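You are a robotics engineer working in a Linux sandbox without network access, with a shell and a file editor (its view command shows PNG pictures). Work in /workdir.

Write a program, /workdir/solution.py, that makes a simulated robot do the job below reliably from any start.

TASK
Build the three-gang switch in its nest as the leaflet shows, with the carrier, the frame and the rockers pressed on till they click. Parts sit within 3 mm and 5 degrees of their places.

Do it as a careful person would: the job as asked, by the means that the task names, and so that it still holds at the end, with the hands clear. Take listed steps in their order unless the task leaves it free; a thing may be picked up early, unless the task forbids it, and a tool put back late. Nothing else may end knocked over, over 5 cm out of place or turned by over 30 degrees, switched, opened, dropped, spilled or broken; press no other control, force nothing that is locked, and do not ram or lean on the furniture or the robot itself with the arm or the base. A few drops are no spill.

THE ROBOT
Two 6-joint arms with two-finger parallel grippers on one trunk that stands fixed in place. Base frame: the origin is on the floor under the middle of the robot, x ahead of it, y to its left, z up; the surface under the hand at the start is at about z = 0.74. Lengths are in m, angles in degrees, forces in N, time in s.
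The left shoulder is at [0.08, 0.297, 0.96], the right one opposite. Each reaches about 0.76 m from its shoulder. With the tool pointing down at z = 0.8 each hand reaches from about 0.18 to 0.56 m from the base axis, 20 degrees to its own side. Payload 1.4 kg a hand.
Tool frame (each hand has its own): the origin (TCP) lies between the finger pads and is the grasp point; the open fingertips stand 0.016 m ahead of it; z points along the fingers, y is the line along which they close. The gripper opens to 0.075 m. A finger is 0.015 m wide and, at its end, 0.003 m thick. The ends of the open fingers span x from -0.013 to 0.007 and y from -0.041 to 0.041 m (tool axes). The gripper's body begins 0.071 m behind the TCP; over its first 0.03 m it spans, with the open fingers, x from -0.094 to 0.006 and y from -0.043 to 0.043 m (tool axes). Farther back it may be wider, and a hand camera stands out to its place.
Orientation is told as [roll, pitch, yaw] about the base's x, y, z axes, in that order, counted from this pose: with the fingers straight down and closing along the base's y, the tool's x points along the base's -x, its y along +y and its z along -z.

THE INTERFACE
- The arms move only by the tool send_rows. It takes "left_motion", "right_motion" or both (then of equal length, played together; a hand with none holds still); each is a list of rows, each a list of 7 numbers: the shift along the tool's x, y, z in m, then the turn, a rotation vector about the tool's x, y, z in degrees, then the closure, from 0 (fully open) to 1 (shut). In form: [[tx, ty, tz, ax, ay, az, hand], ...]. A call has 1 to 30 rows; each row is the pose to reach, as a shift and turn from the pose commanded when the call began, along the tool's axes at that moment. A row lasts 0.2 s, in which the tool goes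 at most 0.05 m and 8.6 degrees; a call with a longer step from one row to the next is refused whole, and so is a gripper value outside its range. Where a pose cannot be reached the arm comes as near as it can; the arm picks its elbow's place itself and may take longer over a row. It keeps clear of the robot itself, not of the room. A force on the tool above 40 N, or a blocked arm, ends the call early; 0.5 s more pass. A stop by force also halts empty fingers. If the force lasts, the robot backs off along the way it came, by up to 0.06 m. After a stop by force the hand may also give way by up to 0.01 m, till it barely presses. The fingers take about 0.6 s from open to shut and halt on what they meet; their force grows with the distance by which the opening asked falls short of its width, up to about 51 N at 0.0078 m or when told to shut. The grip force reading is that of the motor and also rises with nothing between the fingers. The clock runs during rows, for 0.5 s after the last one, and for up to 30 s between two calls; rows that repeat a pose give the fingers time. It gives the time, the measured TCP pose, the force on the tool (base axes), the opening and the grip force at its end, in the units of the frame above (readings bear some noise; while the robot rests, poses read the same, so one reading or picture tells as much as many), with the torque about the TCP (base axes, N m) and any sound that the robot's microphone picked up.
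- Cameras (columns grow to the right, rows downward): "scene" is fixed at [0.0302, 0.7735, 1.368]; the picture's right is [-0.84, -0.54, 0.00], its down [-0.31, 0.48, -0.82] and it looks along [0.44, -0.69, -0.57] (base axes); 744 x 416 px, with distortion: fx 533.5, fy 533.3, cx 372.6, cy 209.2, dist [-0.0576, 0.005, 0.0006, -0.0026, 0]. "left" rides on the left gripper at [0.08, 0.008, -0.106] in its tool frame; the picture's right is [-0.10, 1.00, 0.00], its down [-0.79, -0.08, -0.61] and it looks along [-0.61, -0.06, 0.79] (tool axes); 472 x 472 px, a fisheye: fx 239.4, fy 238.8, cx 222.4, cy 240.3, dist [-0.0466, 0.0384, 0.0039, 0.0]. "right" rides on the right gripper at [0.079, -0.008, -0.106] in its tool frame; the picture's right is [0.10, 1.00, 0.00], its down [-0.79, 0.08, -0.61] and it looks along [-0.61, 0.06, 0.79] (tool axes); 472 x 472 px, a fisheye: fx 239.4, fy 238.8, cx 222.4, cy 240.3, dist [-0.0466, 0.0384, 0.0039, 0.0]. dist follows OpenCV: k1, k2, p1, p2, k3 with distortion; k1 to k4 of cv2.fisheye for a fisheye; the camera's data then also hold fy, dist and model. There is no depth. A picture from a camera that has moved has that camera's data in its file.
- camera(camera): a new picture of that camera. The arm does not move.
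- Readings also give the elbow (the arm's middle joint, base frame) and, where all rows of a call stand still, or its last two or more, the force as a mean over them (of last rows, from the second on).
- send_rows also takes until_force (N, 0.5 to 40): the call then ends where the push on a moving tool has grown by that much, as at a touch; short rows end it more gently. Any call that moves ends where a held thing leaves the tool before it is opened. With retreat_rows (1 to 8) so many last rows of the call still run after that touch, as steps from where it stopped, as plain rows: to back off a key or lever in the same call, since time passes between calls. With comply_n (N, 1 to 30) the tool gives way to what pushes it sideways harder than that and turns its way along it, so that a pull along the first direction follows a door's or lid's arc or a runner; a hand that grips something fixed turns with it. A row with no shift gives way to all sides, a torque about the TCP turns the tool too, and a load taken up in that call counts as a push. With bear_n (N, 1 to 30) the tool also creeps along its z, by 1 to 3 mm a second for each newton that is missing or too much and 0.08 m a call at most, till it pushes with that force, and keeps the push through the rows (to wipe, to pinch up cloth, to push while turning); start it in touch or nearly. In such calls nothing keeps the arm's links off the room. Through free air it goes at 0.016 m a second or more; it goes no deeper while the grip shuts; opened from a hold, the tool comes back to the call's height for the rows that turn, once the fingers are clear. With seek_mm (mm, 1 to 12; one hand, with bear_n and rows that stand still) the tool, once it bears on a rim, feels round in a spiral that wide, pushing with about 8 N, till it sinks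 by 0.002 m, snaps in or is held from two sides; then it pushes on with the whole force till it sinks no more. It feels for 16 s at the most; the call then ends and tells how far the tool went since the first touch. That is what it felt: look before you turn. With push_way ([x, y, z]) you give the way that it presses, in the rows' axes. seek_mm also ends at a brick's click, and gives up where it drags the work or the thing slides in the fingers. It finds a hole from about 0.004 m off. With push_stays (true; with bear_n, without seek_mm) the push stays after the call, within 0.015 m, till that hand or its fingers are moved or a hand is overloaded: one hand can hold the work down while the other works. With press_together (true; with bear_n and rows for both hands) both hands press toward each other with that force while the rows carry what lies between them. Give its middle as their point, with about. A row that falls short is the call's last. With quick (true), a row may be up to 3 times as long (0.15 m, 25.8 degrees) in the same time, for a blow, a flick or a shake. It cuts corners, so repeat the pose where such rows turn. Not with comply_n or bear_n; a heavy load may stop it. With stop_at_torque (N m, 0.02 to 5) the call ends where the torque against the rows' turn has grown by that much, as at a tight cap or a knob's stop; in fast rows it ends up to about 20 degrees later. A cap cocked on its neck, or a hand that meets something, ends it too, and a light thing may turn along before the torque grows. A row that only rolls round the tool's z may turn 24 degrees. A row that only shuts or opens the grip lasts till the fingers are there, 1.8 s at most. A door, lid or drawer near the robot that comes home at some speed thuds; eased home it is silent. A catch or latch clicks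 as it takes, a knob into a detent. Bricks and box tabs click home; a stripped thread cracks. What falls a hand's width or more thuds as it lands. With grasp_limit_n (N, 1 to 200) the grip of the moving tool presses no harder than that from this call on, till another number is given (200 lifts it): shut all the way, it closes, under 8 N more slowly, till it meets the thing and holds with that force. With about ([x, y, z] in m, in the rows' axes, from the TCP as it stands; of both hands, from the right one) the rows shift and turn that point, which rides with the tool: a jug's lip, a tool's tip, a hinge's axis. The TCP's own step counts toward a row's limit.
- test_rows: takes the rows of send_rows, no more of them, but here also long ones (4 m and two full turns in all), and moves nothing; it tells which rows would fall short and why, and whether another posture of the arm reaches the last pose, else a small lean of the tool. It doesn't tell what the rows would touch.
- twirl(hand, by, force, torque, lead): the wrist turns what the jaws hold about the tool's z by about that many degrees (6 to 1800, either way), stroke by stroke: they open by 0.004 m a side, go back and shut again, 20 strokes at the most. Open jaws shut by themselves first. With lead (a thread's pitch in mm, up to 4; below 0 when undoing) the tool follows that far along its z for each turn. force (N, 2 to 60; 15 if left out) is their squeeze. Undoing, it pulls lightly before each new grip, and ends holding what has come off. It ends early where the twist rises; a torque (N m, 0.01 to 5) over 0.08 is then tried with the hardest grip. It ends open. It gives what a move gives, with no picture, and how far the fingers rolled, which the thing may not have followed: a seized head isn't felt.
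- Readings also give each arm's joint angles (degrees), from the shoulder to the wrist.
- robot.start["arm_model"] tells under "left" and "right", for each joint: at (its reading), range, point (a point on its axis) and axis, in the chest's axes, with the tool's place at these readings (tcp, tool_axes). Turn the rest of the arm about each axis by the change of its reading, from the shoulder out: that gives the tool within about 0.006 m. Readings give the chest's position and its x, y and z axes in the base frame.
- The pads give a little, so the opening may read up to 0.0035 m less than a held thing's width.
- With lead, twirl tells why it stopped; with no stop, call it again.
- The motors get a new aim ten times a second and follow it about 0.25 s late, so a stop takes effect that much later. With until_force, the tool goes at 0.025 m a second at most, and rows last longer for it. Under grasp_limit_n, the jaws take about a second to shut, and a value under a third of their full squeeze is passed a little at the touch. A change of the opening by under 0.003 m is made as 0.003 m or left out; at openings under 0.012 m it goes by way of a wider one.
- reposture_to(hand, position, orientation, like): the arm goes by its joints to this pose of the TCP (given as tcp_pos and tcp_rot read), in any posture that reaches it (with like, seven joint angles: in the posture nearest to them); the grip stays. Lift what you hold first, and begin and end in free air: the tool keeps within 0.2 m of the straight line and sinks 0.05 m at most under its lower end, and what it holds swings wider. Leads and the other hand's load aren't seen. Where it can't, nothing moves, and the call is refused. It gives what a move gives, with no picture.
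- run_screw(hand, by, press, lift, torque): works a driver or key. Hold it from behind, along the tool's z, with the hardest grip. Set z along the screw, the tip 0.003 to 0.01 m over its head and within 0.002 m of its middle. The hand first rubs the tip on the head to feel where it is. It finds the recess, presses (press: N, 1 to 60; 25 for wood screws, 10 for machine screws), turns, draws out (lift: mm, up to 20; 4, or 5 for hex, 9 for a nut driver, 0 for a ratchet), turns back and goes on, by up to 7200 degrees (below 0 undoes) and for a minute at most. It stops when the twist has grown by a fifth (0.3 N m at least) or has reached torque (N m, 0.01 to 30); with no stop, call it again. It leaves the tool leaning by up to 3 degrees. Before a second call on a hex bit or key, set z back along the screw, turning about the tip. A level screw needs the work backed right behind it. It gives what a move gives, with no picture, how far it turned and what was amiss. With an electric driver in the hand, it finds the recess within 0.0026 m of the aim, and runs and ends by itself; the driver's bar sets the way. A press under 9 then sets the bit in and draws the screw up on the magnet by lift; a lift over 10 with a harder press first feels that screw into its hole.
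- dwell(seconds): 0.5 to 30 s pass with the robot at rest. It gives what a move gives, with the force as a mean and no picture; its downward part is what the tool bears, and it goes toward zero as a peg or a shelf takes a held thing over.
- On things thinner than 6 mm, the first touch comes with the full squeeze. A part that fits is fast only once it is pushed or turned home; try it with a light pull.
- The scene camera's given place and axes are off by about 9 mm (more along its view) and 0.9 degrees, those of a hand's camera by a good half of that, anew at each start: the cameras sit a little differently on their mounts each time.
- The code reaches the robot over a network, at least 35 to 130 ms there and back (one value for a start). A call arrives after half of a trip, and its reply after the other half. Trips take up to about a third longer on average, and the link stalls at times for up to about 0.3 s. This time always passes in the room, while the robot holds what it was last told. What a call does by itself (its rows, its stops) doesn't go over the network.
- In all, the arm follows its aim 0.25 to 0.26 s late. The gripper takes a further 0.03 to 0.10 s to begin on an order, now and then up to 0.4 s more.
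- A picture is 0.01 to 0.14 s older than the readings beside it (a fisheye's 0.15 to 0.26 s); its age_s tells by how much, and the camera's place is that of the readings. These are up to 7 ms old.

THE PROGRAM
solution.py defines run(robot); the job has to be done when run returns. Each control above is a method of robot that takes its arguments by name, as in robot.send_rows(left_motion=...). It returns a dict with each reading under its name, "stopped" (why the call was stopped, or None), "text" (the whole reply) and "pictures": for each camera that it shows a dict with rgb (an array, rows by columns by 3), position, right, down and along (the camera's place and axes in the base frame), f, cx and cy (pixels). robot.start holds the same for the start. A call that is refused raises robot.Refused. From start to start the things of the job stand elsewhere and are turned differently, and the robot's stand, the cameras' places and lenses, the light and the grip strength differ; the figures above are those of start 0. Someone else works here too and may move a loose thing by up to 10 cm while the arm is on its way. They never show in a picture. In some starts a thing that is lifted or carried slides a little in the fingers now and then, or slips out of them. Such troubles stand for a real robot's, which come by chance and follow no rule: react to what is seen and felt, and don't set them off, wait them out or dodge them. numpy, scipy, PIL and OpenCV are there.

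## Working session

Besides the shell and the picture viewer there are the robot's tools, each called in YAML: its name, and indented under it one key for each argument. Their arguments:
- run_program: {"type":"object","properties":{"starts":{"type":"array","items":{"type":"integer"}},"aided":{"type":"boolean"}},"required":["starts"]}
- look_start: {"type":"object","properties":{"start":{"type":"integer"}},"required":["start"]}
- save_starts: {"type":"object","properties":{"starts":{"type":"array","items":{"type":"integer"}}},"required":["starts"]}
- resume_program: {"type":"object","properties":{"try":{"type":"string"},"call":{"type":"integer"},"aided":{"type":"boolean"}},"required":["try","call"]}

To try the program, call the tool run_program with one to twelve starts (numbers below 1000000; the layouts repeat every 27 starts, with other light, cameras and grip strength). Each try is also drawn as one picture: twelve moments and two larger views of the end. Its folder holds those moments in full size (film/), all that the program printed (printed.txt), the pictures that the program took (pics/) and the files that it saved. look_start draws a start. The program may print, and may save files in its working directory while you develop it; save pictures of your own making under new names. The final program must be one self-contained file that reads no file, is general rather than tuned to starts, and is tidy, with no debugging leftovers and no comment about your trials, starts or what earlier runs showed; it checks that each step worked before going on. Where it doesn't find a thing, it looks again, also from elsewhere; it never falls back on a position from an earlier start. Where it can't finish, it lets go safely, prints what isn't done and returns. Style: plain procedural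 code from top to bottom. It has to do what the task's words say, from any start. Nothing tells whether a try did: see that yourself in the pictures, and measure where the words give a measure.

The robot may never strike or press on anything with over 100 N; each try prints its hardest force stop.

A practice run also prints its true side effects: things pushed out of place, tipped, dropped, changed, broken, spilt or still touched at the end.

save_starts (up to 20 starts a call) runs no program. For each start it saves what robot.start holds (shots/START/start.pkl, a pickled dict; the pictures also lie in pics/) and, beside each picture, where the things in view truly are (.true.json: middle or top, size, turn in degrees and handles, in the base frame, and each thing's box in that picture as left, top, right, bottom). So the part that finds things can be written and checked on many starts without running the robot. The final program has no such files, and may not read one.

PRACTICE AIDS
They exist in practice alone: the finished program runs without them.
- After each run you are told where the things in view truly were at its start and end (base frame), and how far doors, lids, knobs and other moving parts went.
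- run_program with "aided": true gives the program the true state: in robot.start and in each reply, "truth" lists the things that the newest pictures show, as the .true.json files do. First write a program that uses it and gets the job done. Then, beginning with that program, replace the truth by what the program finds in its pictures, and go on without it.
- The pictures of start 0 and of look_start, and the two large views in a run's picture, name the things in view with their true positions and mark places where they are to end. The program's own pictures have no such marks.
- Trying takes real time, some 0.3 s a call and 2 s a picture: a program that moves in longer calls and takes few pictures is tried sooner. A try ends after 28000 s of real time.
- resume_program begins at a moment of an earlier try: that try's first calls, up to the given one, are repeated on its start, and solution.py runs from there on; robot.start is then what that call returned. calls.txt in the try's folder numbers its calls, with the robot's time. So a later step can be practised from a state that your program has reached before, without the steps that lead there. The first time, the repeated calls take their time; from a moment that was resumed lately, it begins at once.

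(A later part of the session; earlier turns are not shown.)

View /workdir/v/leaf.png

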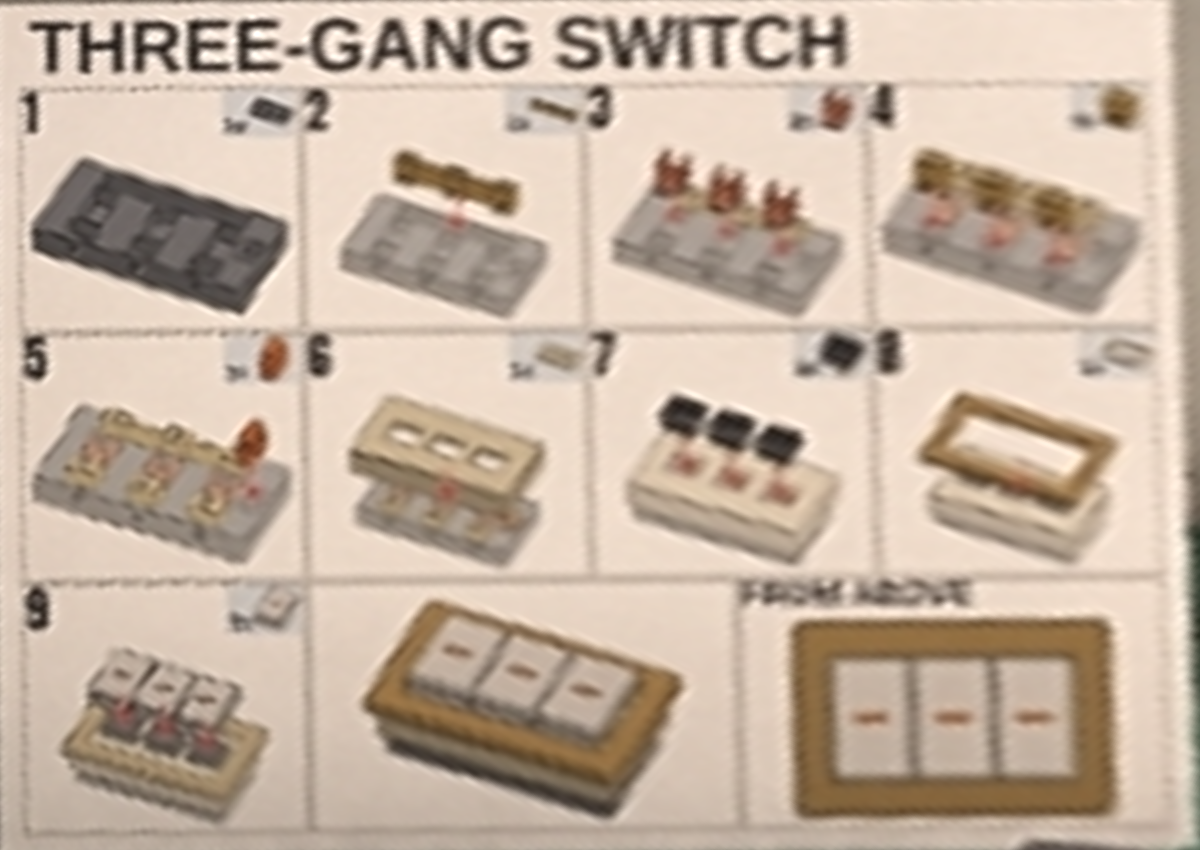

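View /workdir/v/all.png

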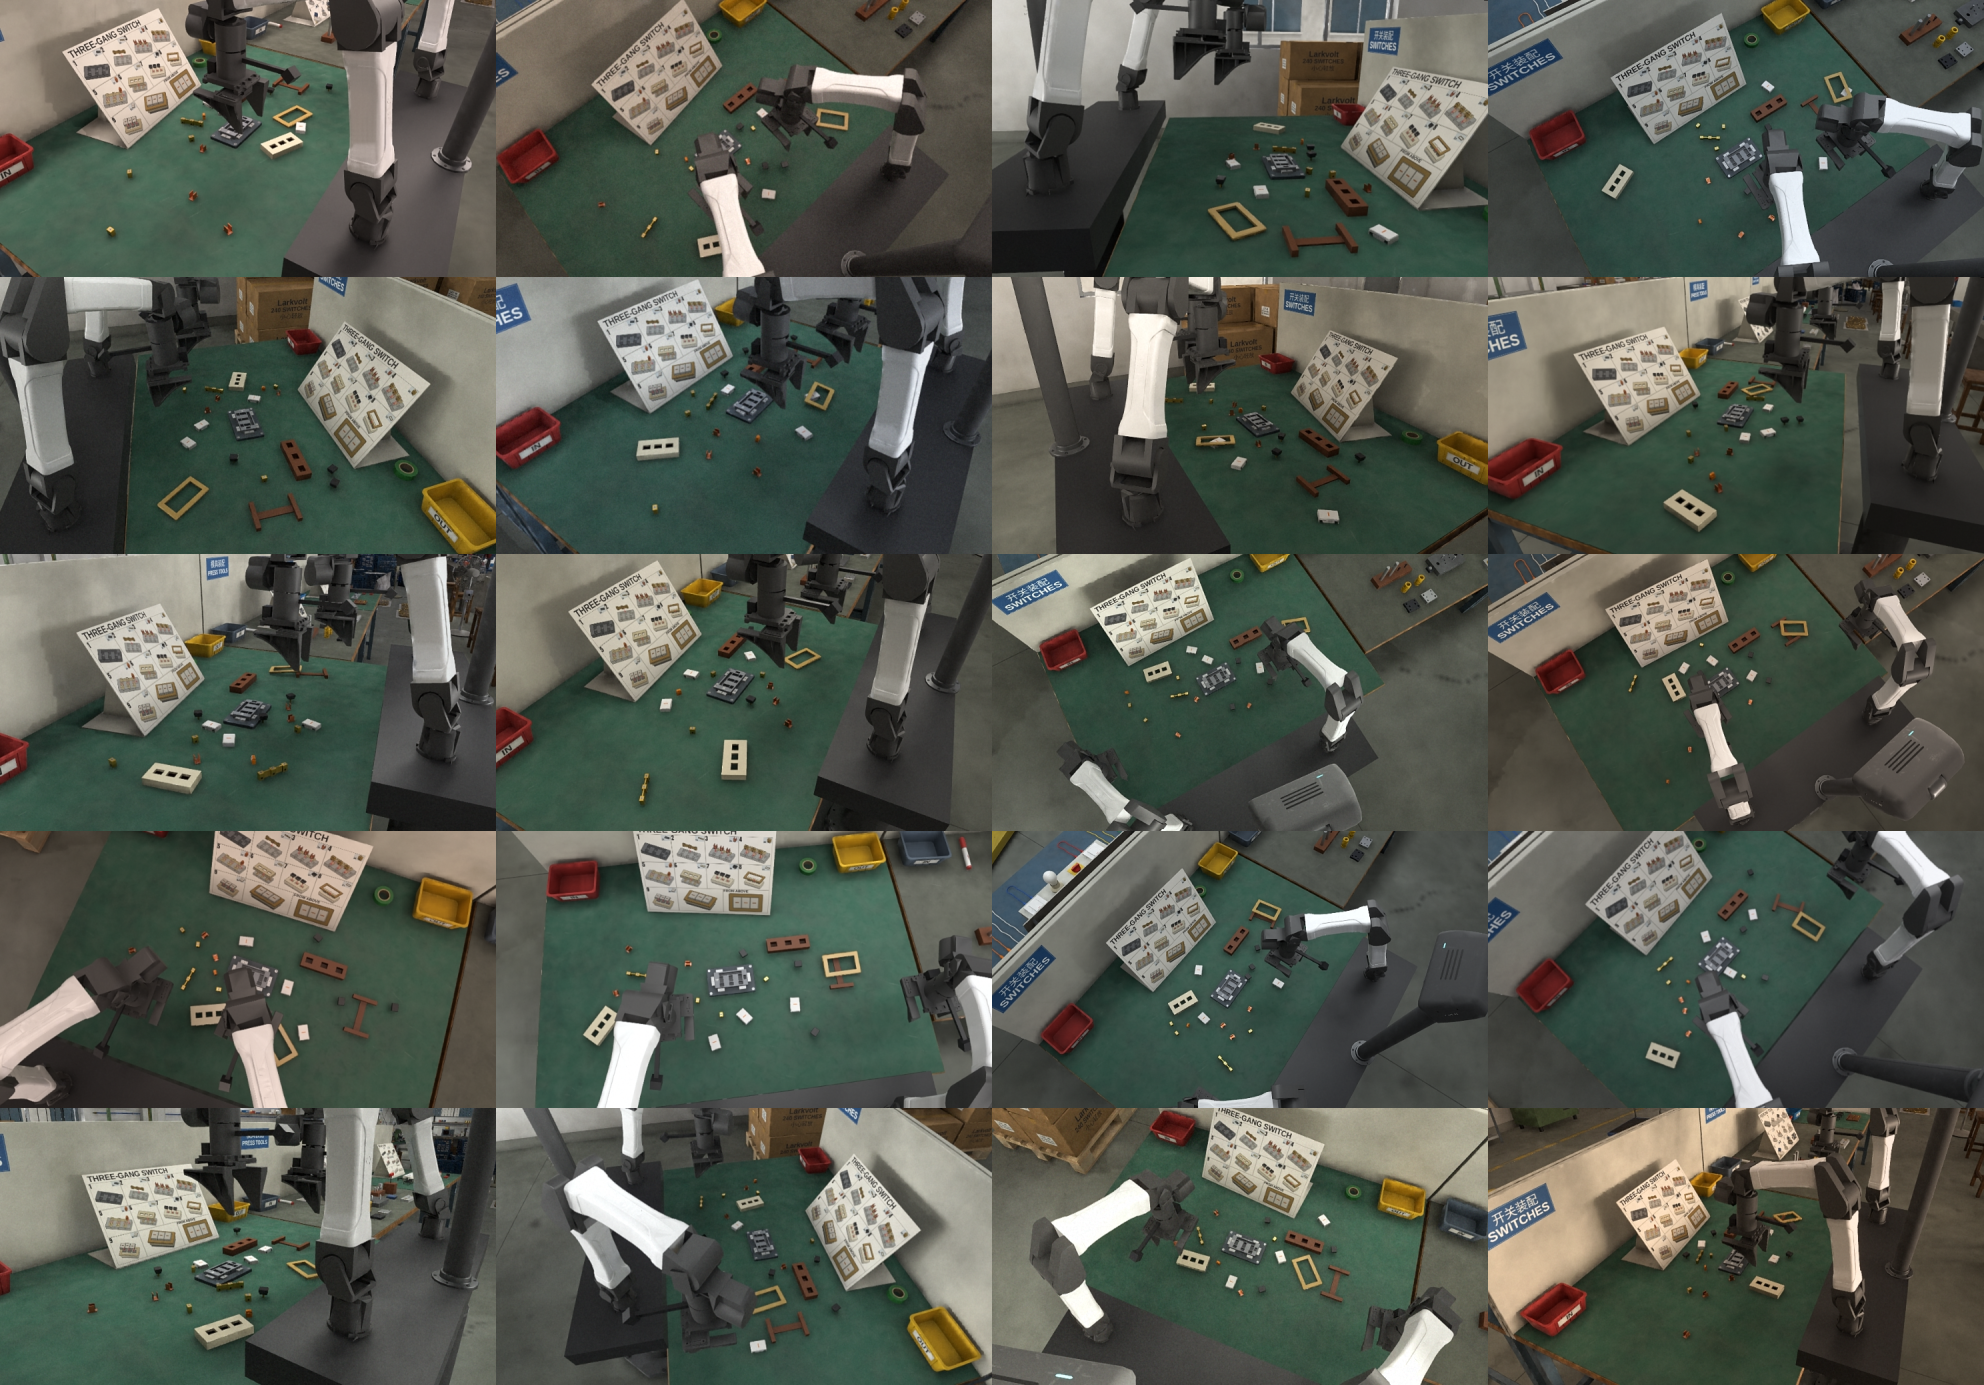

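```bash
cd /workdir; python3 - <<'E'
import json,glob,pickle
for s in range(20):
    th={}
    for c in ['scene','left','right']:
        j=json.load(open(f'/workdir/shots/{s}/pics/000_{c}.true.json'))
        if set(j)!={'time_s','things'}: print(j.keys())
        for t in j['things']:
            th[(t['name'],tuple(t['centre']))]=t
    d=pickle.load(open(f'shots/{s}/start.pkl','rb'))
    print(s,d['left_tcp_pos'],d['left_tcp_rot'],d['right_tcp_pos'],d['right_tcp_rot'],d['chest position'],[(k,v['rgb'].shape[:2],v['f'],v['model']) for k,v in d['pictures'].items()])
    print('   ',' | '.join(f"{t['name'].split()[-1]} {t['centre'][0]:.2f},{t['centre'][1]:.2f}"+(f" z{t['foot_top_z']} t{t['tilt']}" if t['tilt'] or t['foot_top_z'][0]!=0.74 else '') for k,t in sorted(th.items())))
E
```

```text
0 [0.3443, 0.2454, 0.9662] [-0.1, -0.1, 0.0] [0.2938, -0.4156, 0.9641] [-0.7, 0.0, -0.1] [-0.0002, -0.0001, 0.9597] [('scene', (416, 744), 533.5, 'radial'), ('right', (472, 472), 239.4, 'fisheye'), ('left', (472, 472), 239.4, 'fisheye')]
    bar 0.65,0.08 | rest 0.51,-0.32 | frame 0.41,-0.13 | block 0.64,0.03 | toggle 0.38,-0.37 | toggle 0.54,-0.23 | terminal 0.53,0.50 | terminal 0.60,0.14 | terminal 0.64,0.35 | contact 0.33,0.36 | contact 0.45,0.32 | contact 0.55,0.16 | carrier 0.37,0.03 | rocker 0.36,-0.09 | rocker 0.61,-0.04 | rocker 0.68,-0.05
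1 [0.2955, 0.1567, 0.9944] [0.2, -0.2, -0.1] [0.3155, -0.1083, 0.9673] [0.2, -0.3, 0.3] [-0.0001, 0.0001, 0.9602] [('scene', (416, 744), 497.4, 'radial'), ('right', (472, 472), 239.4, 'fisheye'), ('left', (472, 472), 239.4, 'fisheye')]
    bar 0.47,0.37 | frame 0.33,-0.36 | block 0.57,0.13 | toggle 0.32,-0.10 | toggle 0.36,-0.05 | toggle 0.53,-0.09 | terminal 0.49,-0.12 | terminal 0.53,0.14 | terminal 0.66,0.19 | contact 0.31,0.12 | contact 0.42,-0.02 | contact 0.64,0.44 | carrier 0.28,0.25 | rocker 0.28,0.01 | rocker 0.45,0.13 | rocker 0.51,-0.19
2 [0.3475, 0.1863, 0.967] [-0.5, -0.2, -0.1] [0.2592, -0.0824, 1.0212] [0.6, 0.1, 0.1] [-0.0, -0.0002, 0.96] [('scene', (416, 744), 508.5, 'radial'), ('right', (472, 472), 239.4, 'fisheye'), ('left', (472, 472), 239.4, 'fisheye')]
    bar 0.55,0.16 | frame 0.37,-0.24 | block 0.63,0.23 | toggle 0.34,-0.08 | toggle 0.62,0.08 | toggle 0.63,0.15 | terminal 0.54,-0.14 | terminal 0.58,-0.02 | terminal 0.64,-0.04 | contact 0.38,0.11 | contact 0.47,0.19 | contact 0.69,-0.13 | carrier 0.55,0.41 | rocker 0.38,0.06 | rocker 0.44,-0.12 | rocker 0.63,-0.32
3 [0.2948, 0.1571, 0.9935] [0.2, -0.1, -0.2] [0.2659, -0.0651, 1.0164] [0.1, -0.4, 0.1] [0.0002, -0.0001, 0.96] [('scene', (416, 744), 533.5, 'radial'), ('right', (472, 472), 239.4, 'fisheye'), ('left', (472, 472), 239.4, 'fisheye')]
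    bar 0.64,0.18 | frame 0.55,-0.35 z[0.739, 0.762] t11 | block 0.40,0.36 | toggle 0.40,0.17 | toggle 0.40,0.05 | toggle 0.55,-0.02 | terminal 0.59,0.18 | terminal 0.65,0.11 | terminal 0.70,0.19 | contact 0.28,0.16 | contact 0.29,0.27 | contact 0.51,0.27 | carrier 0.67,0.53 | rocker 0.34,-0.11 | rocker 0.51,-0.36 | rocker 0.70,-0.12
4 [0.3484, 0.1858, 0.9668] [0.3, 0.0, -0.1] [0.2679, -0.0547, 0.9665] [-0.1, -0.3, 0.2] [-0.0, 0.0, 0.96] [('scene', (416, 744), 451.1, 'radial'), ('right', (472, 472), 239.4, 'fisheye'), ('left', (472, 472), 239.4, 'fisheye')]
    bar 0.45,0.25 | frame 0.29,-0.22 | block 0.64,0.21 | toggle 0.45,-0.13 | toggle 0.69,-0.29 | toggle 0.70,-0.24 | terminal 0.34,0.27 | terminal 0.51,-0.22 | terminal 0.69,0.21 | contact 0.41,0.13 | contact 0.45,0.19 | contact 0.68,0.17 | carrier 0.55,0.29 | rocker 0.32,-0.02 | rocker 0.38,0.05 | rocker 0.58,0.16
5 [0.3187, 0.2307, 0.9662] [-0.6, 0.1, -0.1] [0.2694, -0.0338, 0.967] [0.4, 0.3, 0.2] [-0.0, -0.0, 0.96] [('scene', (416, 744), 524.2, 'radial'), ('right', (472, 472), 239.4, 'fisheye'), ('left', (472, 472), 239.4, 'fisheye')]
    bar 0.63,0.14 | frame 0.36,-0.08 z[0.739, 0.762] t11 | block 0.42,0.20 | toggle 0.61,-0.37 | toggle 0.68,0.00 | toggle 0.71,-0.17 | terminal 0.48,0.53 | terminal 0.65,0.23 | terminal 0.70,0.14 | contact 0.35,0.30 | contact 0.49,0.32 | contact 0.53,0.24 | carrier 0.62,0.39 | rocker 0.32,0.10 | rocker 0.38,-0.07 | rocker 0.62,0.06
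6 [0.3234, 0.2295, 0.9668] [0.1, -0.7, 0.0] [0.2733, -0.0066, 0.9666] [-0.2, -0.3, 0.2] [0.0, 0.0001, 0.9601] [('scene', (416, 744), 477.1, 'radial'), ('right', (472, 472), 239.4, 'fisheye'), ('left', (472, 472), 239.4, 'fisheye')]
    bar 0.32,0.40 | frame 0.34,0.04 z[0.739, 0.762] t11 | block 0.52,0.20 | toggle 0.47,-0.12 | toggle 0.53,-0.05 | toggle 0.66,-0.25 | terminal 0.34,0.13 | terminal 0.45,0.32 | terminal 0.60,0.17 | contact 0.45,-0.04 | contact 0.48,0.19 | contact 0.52,0.26 | carrier 0.48,0.49 | rocker 0.34,0.03 | rocker 0.35,-0.10 | rocker 0.43,-0.38
7 [0.3312, 0.2108, 0.9658] [-0.3, 0.5, -0.1] [0.2788, -0.4362, 0.9639] [-0.5, 0.3, 0.0] [-0.0001, -0.0001, 0.9599] [('scene', (416, 744), 462.4, 'radial'), ('right', (472, 472), 239.4, 'fisheye'), ('left', (472, 472), 239.4, 'fisheye')]
    bar 0.54,-0.18 | frame 0.56,-0.27 | block 0.52,0.33 | toggle 0.35,-0.04 | toggle 0.40,-0.02 | toggle 0.73,-0.03 | terminal 0.57,0.08 | terminal 0.60,0.28 | terminal 0.67,0.15 | contact 0.49,0.36 | contact 0.51,0.21 | contact 0.60,0.24 | carrier 0.52,0.45 | rocker 0.43,0.06 | rocker 0.47,-0.11 | rocker 0.49,0.12
8 [0.343, 0.1959, 0.9665] [0.0, -0.2, -0.1] [0.2673, -0.0504, 0.9672] [0.7, 0.0, 0.1] [0.0, -0.0001, 0.96] [('scene', (416, 744), 533.5, 'radial'), ('right', (472, 472), 239.4, 'fisheye'), ('left', (472, 472), 239.4, 'fisheye')]
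    bar 0.36,0.32 | frame 0.52,-0.30 z[0.739, 0.765] t7 | block 0.42,0.30 | toggle 0.43,-0.05 | toggle 0.46,0.11 | toggle 0.64,0.16 | terminal 0.36,0.12 | terminal 0.58,0.27 | terminal 0.70,0.43 | contact 0.39,0.07 | contact 0.42,0.00 | contact 0.54,0.34 | carrier 0.55,0.42 | rocker 0.33,0.08 | rocker 0.51,0.24 | rocker 0.58,0.19
9 [0.3043, 0.2508, 0.9958] [-0.3, -0.2, 0.0] [0.2696, -0.0461, 0.9668] [0.0, -0.3, 0.1] [0.0003, 0.0002, 0.96] [('scene', (416, 744), 524.3, 'radial'), ('right', (472, 472), 239.4, 'fisheye'), ('left', (472, 472), 239.4, 'fisheye')]
    bar 0.51,0.56 | frame 0.37,-0.11 | block 0.64,0.23 | toggle 0.43,0.18 | toggle 0.50,-0.14 | toggle 0.60,-0.19 | terminal 0.45,0.04 | terminal 0.51,0.35 | terminal 0.59,0.11 | contact 0.30,0.21 | contact 0.36,0.14 | contact 0.41,0.09 | carrier 0.37,0.39 | rocker 0.54,-0.04 | rocker 0.64,0.30 | rocker 0.66,0.14
10 [0.2882, 0.4206, 0.9636] [0.4, 0.4, 0.0] [0.3493, -0.2671, 0.967] [0.3, -0.1, 0.1] [-0.0001, 0.0001, 0.9599] [('scene', (416, 744), 533.5, 'radial'), ('right', (472, 472), 239.4, 'fisheye'), ('left', (472, 472), 239.4, 'fisheye')]
    bar 0.53,0.10 | frame 0.56,-0.49 z[0.74, 0.763] t7 | block 0.65,0.28 | toggle 0.38,-0.07 | toggle 0.39,-0.26 | toggle 0.54,-0.19 | terminal 0.50,0.26 | terminal 0.59,0.29 | terminal 0.60,0.07 | contact 0.35,-0.13 | contact 0.39,0.18 | contact 0.48,0.04 | carrier 0.66,0.13 | rocker 0.47,-0.26 | rocker 0.61,-0.08 | rocker 0.68,-0.04
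11 [0.3377, 0.2048, 0.9663] [0.3, -0.2, -0.1] [0.2867, -0.4215, 0.9636] [-0.4, 0.5, 0.0] [0.0, -0.0001, 0.9602] [('scene', (416, 744), 533.5, 'radial'), ('right', (472, 472), 239.4, 'fisheye'), ('left', (472, 472), 239.4, 'fisheye')]
    bar 0.73,0.36 | frame 0.54,-0.33 z[0.739, 0.769] t9 | block 0.31,0.46 | toggle 0.41,-0.10 | toggle 0.55,-0.10 | toggle 0.60,0.12 | terminal 0.33,0.25 | terminal 0.41,0.14 | terminal 0.70,0.04 | contact 0.37,0.32 | contact 0.39,0.02 | contact 0.47,0.25 | carrier 0.62,0.24 | rocker 0.47,-0.05 | rocker 0.62,0.04 | rocker 0.66,0.16
12 [0.3016, 0.1396, 0.9667] [-0.3, 0.3, -0.2] [0.3152, -0.1067, 0.967] [0.5, 0.0, 0.2] [-0.0, -0.0001, 0.9599] [('scene', (416, 744), 533.5, 'radial'), ('right', (472, 472), 239.4, 'fisheye'), ('left', (472, 472), 239.4, 'fisheye')]
    bar 0.45,0.11 | frame 0.35,-0.21 | block 0.49,0.04 | toggle 0.53,-0.35 | toggle 0.56,-0.51 | toggle 0.70,-0.23 | terminal 0.45,0.01 | terminal 0.56,0.12 | terminal 0.58,0.18 | contact 0.47,0.31 | contact 0.54,0.05 | contact 0.59,0.11 | carrier 0.37,0.01 | rocker 0.41,-0.27 | rocker 0.52,-0.18 | rocker 0.62,-0.02
13 [0.314, 0.2385, 1.0056] [0.8, 0.6, -0.1] [0.2989, -0.3984, 0.964] [-0.5, 0.5, -0.2] [-0.0001, 0.0, 0.9599] [('scene', (416, 744), 533.5, 'radial'), ('right', (472, 472), 239.4, 'fisheye'), ('left', (472, 472), 239.4, 'fisheye')]
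    bar 0.57,0.38 | frame 0.53,-0.28 z[0.743, 0.764] t9 | block 0.51,0.27 | toggle 0.32,-0.15 | toggle 0.54,-0.14 | toggle 0.60,0.03 | terminal 0.41,0.12 | terminal 0.46,0.19 | terminal 0.51,-0.03 | contact 0.52,0.45 | contact 0.59,0.21 | contact 0.66,0.40 | carrier 0.42,0.49 | rocker 0.33,0.15 | rocker 0.40,0.05 | rocker 0.41,-0.11
14 [0.2417, 0.4858, 0.9667] [0.7, 0.2, 0.0] [0.3175, -0.102, 0.9671] [0.1, -0.3, 0.3] [-0.0002, 0.0002, 0.9599] [('scene', (416, 744), 533.5, 'radial'), ('right', (472, 472), 239.4, 'fisheye'), ('left', (472, 472), 239.4, 'fisheye')]
    bar 0.35,0.29 | frame 0.59,-0.38 z[0.754, 0.763] t0 | block 0.56,0.25 | toggle 0.48,-0.05 | toggle 0.49,-0.10 | toggle 0.52,-0.19 | terminal 0.34,0.13 | terminal 0.58,0.30 | terminal 0.62,0.28 | contact 0.39,0.19 | contact 0.40,0.06 | contact 0.45,0.17 | carrier 0.64,0.19 | rocker 0.36,-0.10 | rocker 0.53,0.19 | rocker 0.67,0.04
15 [0.2992, 0.1503, 0.9669] [0.1, -0.5, 0.0] [0.2769, -0.4371, 0.9993] [-0.3, 0.4, -0.1] [0.0, -0.0, 0.9601] [('scene', (416, 744), 442.2, 'radial'), ('right', (472, 472), 239.4, 'fisheye'), ('left', (472, 472), 239.4, 'fisheye')]
    bar 0.66,0.13 | frame 0.33,-0.34 z[0.74, 0.764] t7 | block 0.54,0.13 | toggle 0.33,-0.07 | toggle 0.52,-0.16 | toggle 0.66,-0.38 | terminal 0.40,-0.02 | terminal 0.50,0.10 | terminal 0.60,0.18 | contact 0.41,0.27 | contact 0.48,0.21 | contact 0.52,0.19 | carrier 0.43,0.38 | rocker 0.45,-0.00 | rocker 0.53,-0.24 | rocker 0.61,-0.05
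16 [0.2889, 0.2716, 1.0159] [0.3, -0.6, 0.0] [0.2711, -0.0214, 0.9671] [0.4, 0.2, 0.2] [0.0001, -0.0001, 0.9599] [('scene', (416, 744), 533.5, 'radial'), ('right', (472, 472), 239.4, 'fisheye'), ('left', (472, 472), 239.4, 'fisheye')]
    bar 0.45,0.14 | frame 0.35,-0.10 | block 0.32,0.22 | toggle 0.35,0.12 | toggle 0.66,0.20 | toggle 0.74,-0.24 | terminal 0.37,0.16 | terminal 0.44,0.29 | terminal 0.60,0.12 | contact 0.55,0.30 | contact 0.57,0.24 | contact 0.62,0.43 | carrier 0.32,0.31 | rocker 0.52,-0.05 | rocker 0.54,-0.16 | rocker 0.62,0.07
17 [0.312, 0.1225, 0.9873] [0.1, -0.3, 0.0] [0.2405, -0.486, 0.966] [-0.5, 0.2, -0.1] [-0.0002, 0.0002, 0.96] [('scene', (416, 744), 412.0, 'radial'), ('right', (472, 472), 239.4, 'fisheye'), ('left', (472, 472), 239.4, 'fisheye')]
    bar 0.32,0.23 | frame 0.47,-0.31 | block 0.59,0.34 | toggle 0.52,-0.22 | toggle 0.68,-0.40 | toggle 0.69,-0.20 | terminal 0.42,0.25 | terminal 0.58,0.24 | terminal 0.71,-0.10 | contact 0.41,0.11 | contact 0.54,0.29 | contact 0.57,-0.20 | carrier 0.53,0.17 | rocker 0.35,-0.20 | rocker 0.41,-0.46 | rocker 0.45,0.05
18 [0.342, 0.199, 0.9661] [0.4, -0.2, 0.0] [0.2758, -0.4401, 0.9626] [-0.5, 0.3, 0.0] [0.0002, -0.0, 0.96] [('scene', (416, 744), 453.6, 'radial'), ('right', (472, 472), 239.4, 'fisheye'), ('left', (472, 472), 239.4, 'fisheye')]
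    bar 0.50,0.20 | frame 0.51,-0.21 | block 0.42,0.09 | toggle 0.39,-0.09 | toggle 0.62,-0.28 | toggle 0.65,-0.01 | terminal 0.49,0.37 | terminal 0.54,0.41 | terminal 0.59,-0.06 | contact 0.35,-0.02 | contact 0.44,0.27 | contact 0.61,0.19 | carrier 0.40,0.18 | rocker 0.38,0.02 | rocker 0.53,-0.11 | rocker 0.74,-0.21
19 [0.3484, 0.2343, 0.9657] [0.0, 0.2, -0.2] [0.2763, -0.4408, 1.0094] [-0.6, 0.2, -0.1] [-0.0, 0.0001, 0.9601] [('scene', (416, 744), 533.5, 'radial'), ('right', (472, 472), 239.4, 'fisheye'), ('left', (472, 472), 239.4, 'fisheye')]
    bar 0.66,0.07 | frame 0.44,-0.35 z[0.739, 0.766] t8 | block 0.61,0.12 | toggle 0.34,-0.07 | toggle 0.68,-0.09 | toggle 0.71,0.09 | terminal 0.47,-0.13 | terminal 0.60,0.25 | terminal 0.62,0.05 | contact 0.49,0.14 | contact 0.50,0.43 | contact 0.54,0.25 | carrier 0.36,0.13 | rocker 0.39,-0.03 | rocker 0.48,-0.21 | rocker 0.70,-0.01
```

look_start:
  start: 13

```text
time_s: 0.0
left_tcp_pos: [0.314, 0.2385, 1.0056]
left_tcp_rot: [0.8, 0.6, -0.1]
left_ft_force: [-0.3, -0.4, -0.8]
left_torque: [0.03, 0.02, 0.0]
left_width: 0.075
left_grip_force: 0.1
left_joint angles: [12.0, 7.9, 0.0, 90.5, 82.4, 90.7, 12.0]
left_elbow: [0.115, 0.2881, 1.2218]
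right_tcp_pos: [0.2989, -0.3984, 0.964]
right_tcp_rot: [-0.5, 0.5, -0.2]
right_ft_force: [-0.9, -0.2, -0.3]
right_torque: [0.02, 0.02, 0.0]
right_width: 0.075
right_grip_force: 0.0
right_joint angles: [-18.9, 6.4, 0.0, 101.6, 72.3, 90.6, -18.7]
right_elbow: [0.107, -0.316, 1.2219]
chest position: [-0.0001, 0.0, 0.9599]
chest axes: [[1.0, 0.0, 0.0], [0.0, 1.0, 0.0], [0.0, 0.0, 1.0]]
pictures: runs/002_start13/pics/000_scene.png, runs/002_start13/pics/000_right.png, runs/002_start13/pics/000_left.png
```

View /workdir/runs/002_start13/pics/000_scene.png

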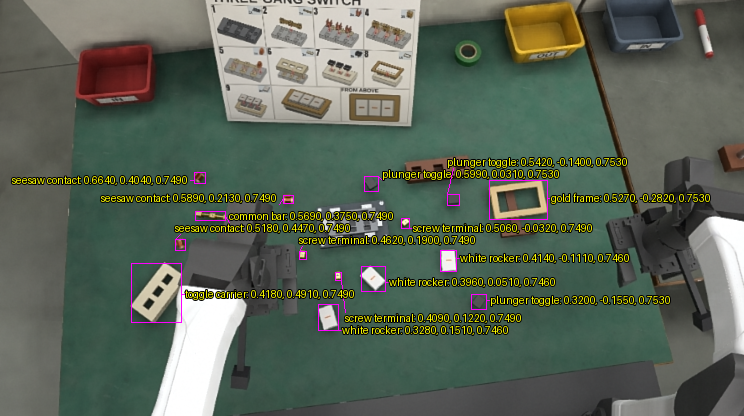

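```bash
cd /workdir; python3 -c "
import cv2, numpy as np
im=cv2.imread('shots/13/pics/000_scene.png')
cv2.imwrite('v/a.png',cv2.resize(im[130:330,170:570],None,fx=4,fy=4,interpolation=cv2.INTER_CUBIC))
"
```

```text
(no output)
```

View /workdir/v/a.png

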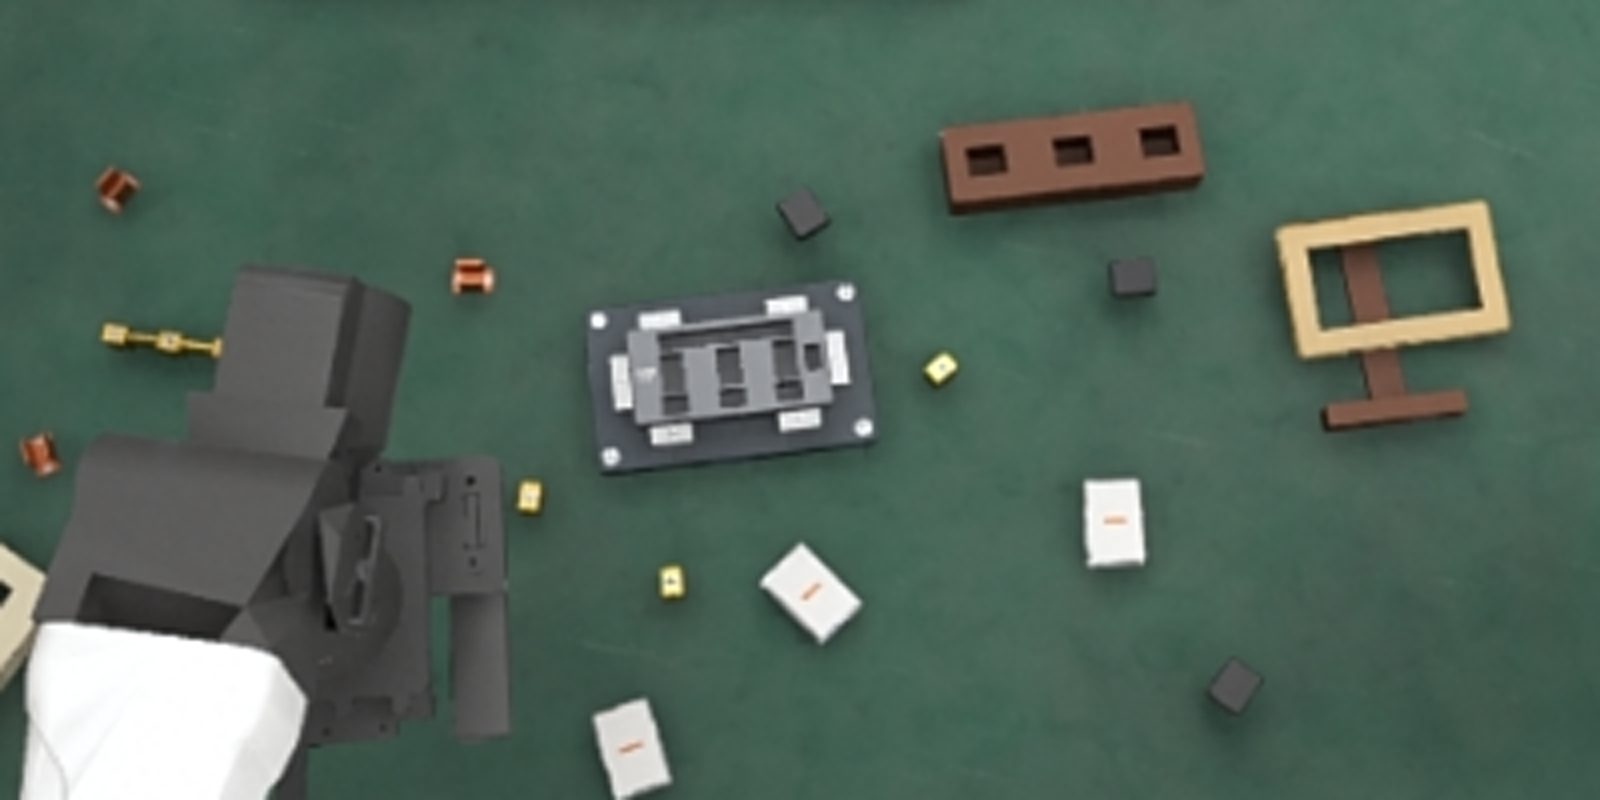

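save_starts:
  starts: [20,21,22,23,24,25,26,27,28,29,30,54,55,1000,2000]

```text
shots/20: start.pkl, pics/000_scene.true.json, pics/000_right.true.json, pics/000_left.true.json
shots/21: start.pkl, pics/000_scene.true.json, pics/000_right.true.json, pics/000_left.true.json
shots/22: start.pkl, pics/000_scene.true.json, pics/000_right.true.json, pics/000_left.true.json
shots/23: start.pkl, pics/000_scene.true.json, pics/000_right.true.json, pics/000_left.true.json
shots/24: start.pkl, pics/000_scene.true.json, pics/000_right.true.json, pics/000_left.true.json
shots/25: start.pkl, pics/000_scene.true.json, pics/000_right.true.json, pics/000_left.true.json
shots/26: start.pkl, pics/000_scene.true.json, pics/000_right.true.json, pics/000_left.true.json
shots/27: start.pkl, pics/000_scene.true.json, pics/000_right.true.json, pics/000_left.true.json
shots/28: start.pkl, pics/000_scene.true.json, pics/000_right.true.json, pics/000_left.true.json
shots/29: start.pkl, pics/000_scene.true.json, pics/000_right.true.json, pics/000_left.true.json
shots/30: start.pkl, pics/000_scene.true.json, pics/000_right.true.json, pics/000_left.true.json
shots/54: start.pkl, pics/000_scene.true.json, pics/000_right.true.json, pics/000_left.true.json
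shots/55: start.pkl, pics/000_scene.true.json, pics/000_right.true.json, pics/000_left.true.json
shots/1000: start.pkl, pics/000_scene.true.json, pics/000_right.true.json, pics/000_left.true.json
shots/2000: start.pkl, pics/000_scene.true.json, pics/000_right.true.json, pics/000_left.true.json
```

```bash
cd /workdir; cat > lay.py <<'E'
import json,glob,pickle,numpy as np
def things(s):
    th={}
    for c in ['scene','left','right']:
        j=json.load(open(f'/workdir/shots/{s}/pics/000_{c}.true.json'))
        for t in j['things']:
            th[(t['name'],tuple(t['centre']))]=t
    return [t for k,t in sorted(th.items())]
if __name__=='__main__':
  for s in list(range(31))+[54,55,1000,2000]:
    th=things(s)
    d=[(min(np.hypot(t['centre'][0]-.06,t['centre'][1]-y) for y in (.3,-.3)),t['name'].split()[-1]) for t in th]
    d.sort(reverse=True)
    f=[t for t in th if t['name']=='gold frame'][0]
    print(s,len(th),' '.join(f'{n}:{a:.3f}' for a,n in d[:5]),'| min %.2f'%d[-1][0],'| frame',f['centre'],f['tilt'],f['foot_top_z'], [ (t['name'],t['tilt'],t['foot_top_z']) for t in th if t['name']!='gold frame' and (t['tilt'] or t['foot_top_z'][0]!=0.74)])
E
python3 lay.py
```

```text
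0 16 rocker:0.666 block:0.644 bar:0.634 rocker:0.611 terminal:0.577 | min 0.27 | frame [0.41, -0.134, 0.744] 0 [0.74, 0.749] []
1 16 terminal:0.606 contact:0.592 block:0.533 toggle:0.518 terminal:0.494 | min 0.23 | frame [0.325, -0.363, 0.744] 0 [0.74, 0.749] []
2 16 contact:0.653 terminal:0.629 toggle:0.598 terminal:0.593 toggle:0.593 | min 0.31 | frame [0.367, -0.237, 0.744] 0 [0.74, 0.749] []
3 16 rocker:0.661 carrier:0.656 terminal:0.651 terminal:0.615 bar:0.590 | min 0.23 | frame [0.545, -0.348, 0.751] 11 [0.739, 0.762] []
4 16 toggle:0.644 contact:0.637 terminal:0.632 toggle:0.625 block:0.583 | min 0.25 | frame [0.293, -0.22, 0.744] 0 [0.74, 0.749] []
5 16 toggle:0.687 toggle:0.662 terminal:0.661 rocker:0.613 terminal:0.592 | min 0.29 | frame [0.357, -0.08, 0.751] 11 [0.739, 0.762] []
6 16 toggle:0.600 terminal:0.557 toggle:0.532 contact:0.471 block:0.467 | min 0.28 | frame [0.342, 0.035, 0.75] 11 [0.739, 0.762] []
7 16 toggle:0.724 terminal:0.626 terminal:0.552 contact:0.546 terminal:0.540 | min 0.39 | frame [0.56, -0.274, 0.744] 0 [0.74, 0.749] []
8 16 terminal:0.655 toggle:0.594 rocker:0.532 terminal:0.524 carrier:0.504 | min 0.30 | frame [0.523, -0.302, 0.752] 7 [0.739, 0.765] []
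9 16 rocker:0.618 block:0.583 rocker:0.580 terminal:0.565 toggle:0.554 | min 0.25 | frame [0.372, -0.108, 0.744] 0 [0.74, 0.749] []
10 16 rocker:0.674 carrier:0.627 rocker:0.592 block:0.586 terminal:0.585 | min 0.34 | frame [0.559, -0.489, 0.752] 7 [0.74, 0.763] []
11 16 terminal:0.695 bar:0.670 rocker:0.621 rocker:0.617 toggle:0.572 | min 0.27 | frame [0.54, -0.327, 0.754] 9 [0.739, 0.769] []
12 16 toggle:0.641 rocker:0.623 contact:0.566 toggle:0.546 terminal:0.538 | min 0.31 | frame [0.352, -0.209, 0.744] 0 [0.74, 0.749] []
13 16 contact:0.613 toggle:0.602 contact:0.536 terminal:0.520 bar:0.514 | min 0.30 | frame [0.527, -0.282, 0.753] 9 [0.743, 0.764] []
14 16 rocker:0.667 carrier:0.587 terminal:0.560 frame:0.535 terminal:0.518 | min 0.29 | frame [0.59, -0.375, 0.758] 0 [0.754, 0.763] []
15 16 bar:0.619 rocker:0.606 toggle:0.600 terminal:0.551 block:0.513 | min 0.27 | frame [0.331, -0.343, 0.752] 7 [0.74, 0.764] []
16 16 toggle:0.678 toggle:0.605 rocker:0.601 terminal:0.573 contact:0.572 | min 0.26 | frame [0.35, -0.098, 0.744] 0 [0.74, 0.749] []
17 16 terminal:0.684 toggle:0.641 toggle:0.624 block:0.533 terminal:0.523 | min 0.27 | frame [0.47, -0.311, 0.744] 0 [0.74, 0.749] []
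18 16 rocker:0.684 toggle:0.656 terminal:0.578 toggle:0.565 contact:0.565 | min 0.36 | frame [0.512, -0.213, 0.744] 0 [0.74, 0.749] []
19 16 rocker:0.700 toggle:0.679 toggle:0.657 bar:0.641 terminal:0.617 | min 0.34 | frame [0.438, -0.347, 0.753] 8 [0.739, 0.766] []
20 16 toggle:0.710 toggle:0.653 toggle:0.625 contact:0.618 terminal:0.553 | min 0.28 | frame [0.341, -0.294, 0.744] 0 [0.74, 0.749] []
21 16 toggle:0.683 block:0.653 rocker:0.627 carrier:0.608 toggle:0.555 | min 0.31 | frame [0.348, -0.409, 0.744] 0 [0.74, 0.749] []
22 16 terminal:0.683 rocker:0.624 rocker:0.624 contact:0.598 terminal:0.508 | min 0.27 | frame [0.343, -0.011, 0.744] 0 [0.74, 0.749] []
23 16 rocker:0.726 contact:0.669 toggle:0.649 terminal:0.617 toggle:0.561 | min 0.30 | frame [0.476, -0.439, 0.744] 0 [0.74, 0.749] []
24 16 block:0.687 rocker:0.636 contact:0.604 rocker:0.564 terminal:0.551 | min 0.35 | frame [0.45, -0.204, 0.744] 0 [0.74, 0.749] []
25 16 frame:0.720 terminal:0.625 terminal:0.599 block:0.573 contact:0.564 | min 0.25 | frame [0.78, -0.281, 0.744] 0 [0.74, 0.749] []
26 16 toggle:0.680 bar:0.640 contact:0.631 block:0.594 contact:0.593 | min 0.24 | frame [0.297, -0.336, 0.744] 0 [0.74, 0.749] []
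27 16 toggle:0.656 block:0.644 bar:0.634 terminal:0.577 terminal:0.562 | min 0.27 | frame [0.41, -0.134, 0.744] 0 [0.74, 0.749] [('switch housing', 0, [0.75, 0.764])]
28 16 terminal:0.606 contact:0.592 block:0.533 toggle:0.518 terminal:0.494 | min 0.23 | frame [0.325, -0.363, 0.744] 0 [0.74, 0.749] []
29 16 contact:0.653 terminal:0.629 toggle:0.598 terminal:0.593 toggle:0.593 | min 0.31 | frame [0.367, -0.237, 0.744] 0 [0.74, 0.749] []
30 16 rocker:0.661 carrier:0.656 terminal:0.651 terminal:0.615 bar:0.590 | min 0.23 | frame [0.545, -0.348, 0.751] 11 [0.739, 0.762] []
54 16 rocker:0.666 toggle:0.656 block:0.644 bar:0.634 rocker:0.611 | min 0.27 | frame [0.41, -0.134, 0.744] 0 [0.74, 0.749] []
55 16 terminal:0.606 contact:0.592 block:0.533 toggle:0.518 terminal:0.494 | min 0.23 | frame [0.325, -0.363, 0.744] 0 [0.74, 0.749] []
1000 16 terminal:0.606 contact:0.592 block:0.533 toggle:0.518 terminal:0.494 | min 0.23 | frame [0.325, -0.363, 0.744] 0 [0.74, 0.749] []
2000 16 contact:0.653 terminal:0.629 toggle:0.598 terminal:0.593 toggle:0.593 | min 0.31 | frame [0.367, -0.237, 0.744] 0 [0.74, 0.749] []
```

```bash
cd /workdir; python3 - <<'E'
from lay import *
for t in things(27): 
    if t['name'].startswith('switch'): print(t)
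import collections
names=collections.Counter()
for s in list(range(31))+[54,55,1000,2000]:
    for t in things(s): names[t['name']]+=1
print(names)
for s in (0,27,54,1,28,55,1000):
    d=pickle.load(open(f'shots/{s}/start.pkl','rb'))
    print(s,d['left_tcp_pos'],d['right_tcp_pos'],d['pictures']['scene']['position'],d['pictures']['scene']['f'],[(d['pictures'][c]['f'],d['pictures'][c]['cx'],d['pictures'][c]['cy'],d['pictures'][c]['dist']) for c in ('left','right')])
E
python3 -c "
import cv2, numpy as np
ims=[cv2.imread(f'/workdir/shots/{i}/pics/000_left.png') for i in (1,2,3,4,5,6,7,8,9,10,11,12)]
cv2.imwrite('/workdir/v/all.png',np.vstack([np.hstack(ims[i*4:i*4+4]) for i in range(3)]))
"
```

```text
{'name': 'switch housing', 'centre': [0.518, 0.03, 0.757], 'size': [0.104, 0.052, 0.014], 'yaw': -90.0, 'tilt': 0, 'foot_top_z': [0.75, 0.764], 'box': [363, 277, 404, 303]}
Counter({'screw terminal': 105, 'seesaw contact': 105, 'plunger toggle': 104, 'white rocker': 103, 'common bar': 35, 'gold frame': 35, 'neon lamp block': 35, 'toggle carrier': 35, 'frame rest': 2, 'switch housing': 1})
0 [0.3443, 0.2454, 0.9662] [0.2938, -0.4156, 0.9641] [0.0302 0.7735 1.368 ] 533.5 [(239.4, 222.4, 240.3, array([-0.0466,  0.0384,  0.0039,  0.    ])), (239.4, 222.4, 240.3, array([-0.0466,  0.0384,  0.0039,  0.    ]))]
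27 [0.3119, 0.2417, 0.9669] [0.291, -0.414, 0.9639] [0.002  0.751  1.3779] 533.5 [(239.4, 222.4, 240.3, array([-0.0466,  0.0384,  0.0039,  0.    ])), (239.4, 222.4, 240.3, array([-0.0466,  0.0384,  0.0039,  0.    ]))]
54 [0.3004, 0.2581, 0.9666] [0.2941, -0.4158, 0.9874] [0.1817 0.9353 1.1027] 533.5 [(239.4, 222.4, 240.3, array([-0.0466,  0.0384,  0.0039,  0.    ])), (239.4, 222.4, 240.3, array([-0.0466,  0.0384,  0.0039,  0.    ]))]
1 [0.2955, 0.1567, 0.9944] [0.3155, -0.1083, 0.9673] [0.1544 0.255  1.8438] 497.4 [(239.4, 222.4, 240.3, array([-0.0466,  0.0384,  0.0039,  0.    ])), (239.4, 222.4, 240.3, array([-0.0466,  0.0384,  0.0039,  0.    ]))]
28 [0.2996, 0.1468, 0.9666] [0.3113, -0.1174, 0.9671] [ 0.3221 -0.9284  1.2009] 480.6 [(239.4, 222.4, 240.3, array([-0.0466,  0.0384,  0.0039,  0.    ])), (239.4, 222.4, 240.3, array([-0.0466,  0.0384,  0.0039,  0.    ]))]
55 [0.3244, 0.2258, 0.9665] [0.2546, -0.0945, 1.0112] [0.2346 0.1205 1.8881] 501.5 [(239.4, 222.4, 240.3, array([-0.0466,  0.0384,  0.0039,  0.    ])), (239.4, 222.4, 240.3, array([-0.0466,  0.0384,  0.0039,  0.    ]))]
1000 [0.3253, 0.2248, 0.9667] [0.314, -0.1089, 0.9671] [0.0814 0.1744 1.8374] 488.8 [(239.4, 222.4, 240.3, array([-0.0466,  0.0384,  0.0039,  0.    ])), (239.4, 222.4, 240.3, array([-0.0466,  0.0384,  0.0039,  0.    ]))]
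```

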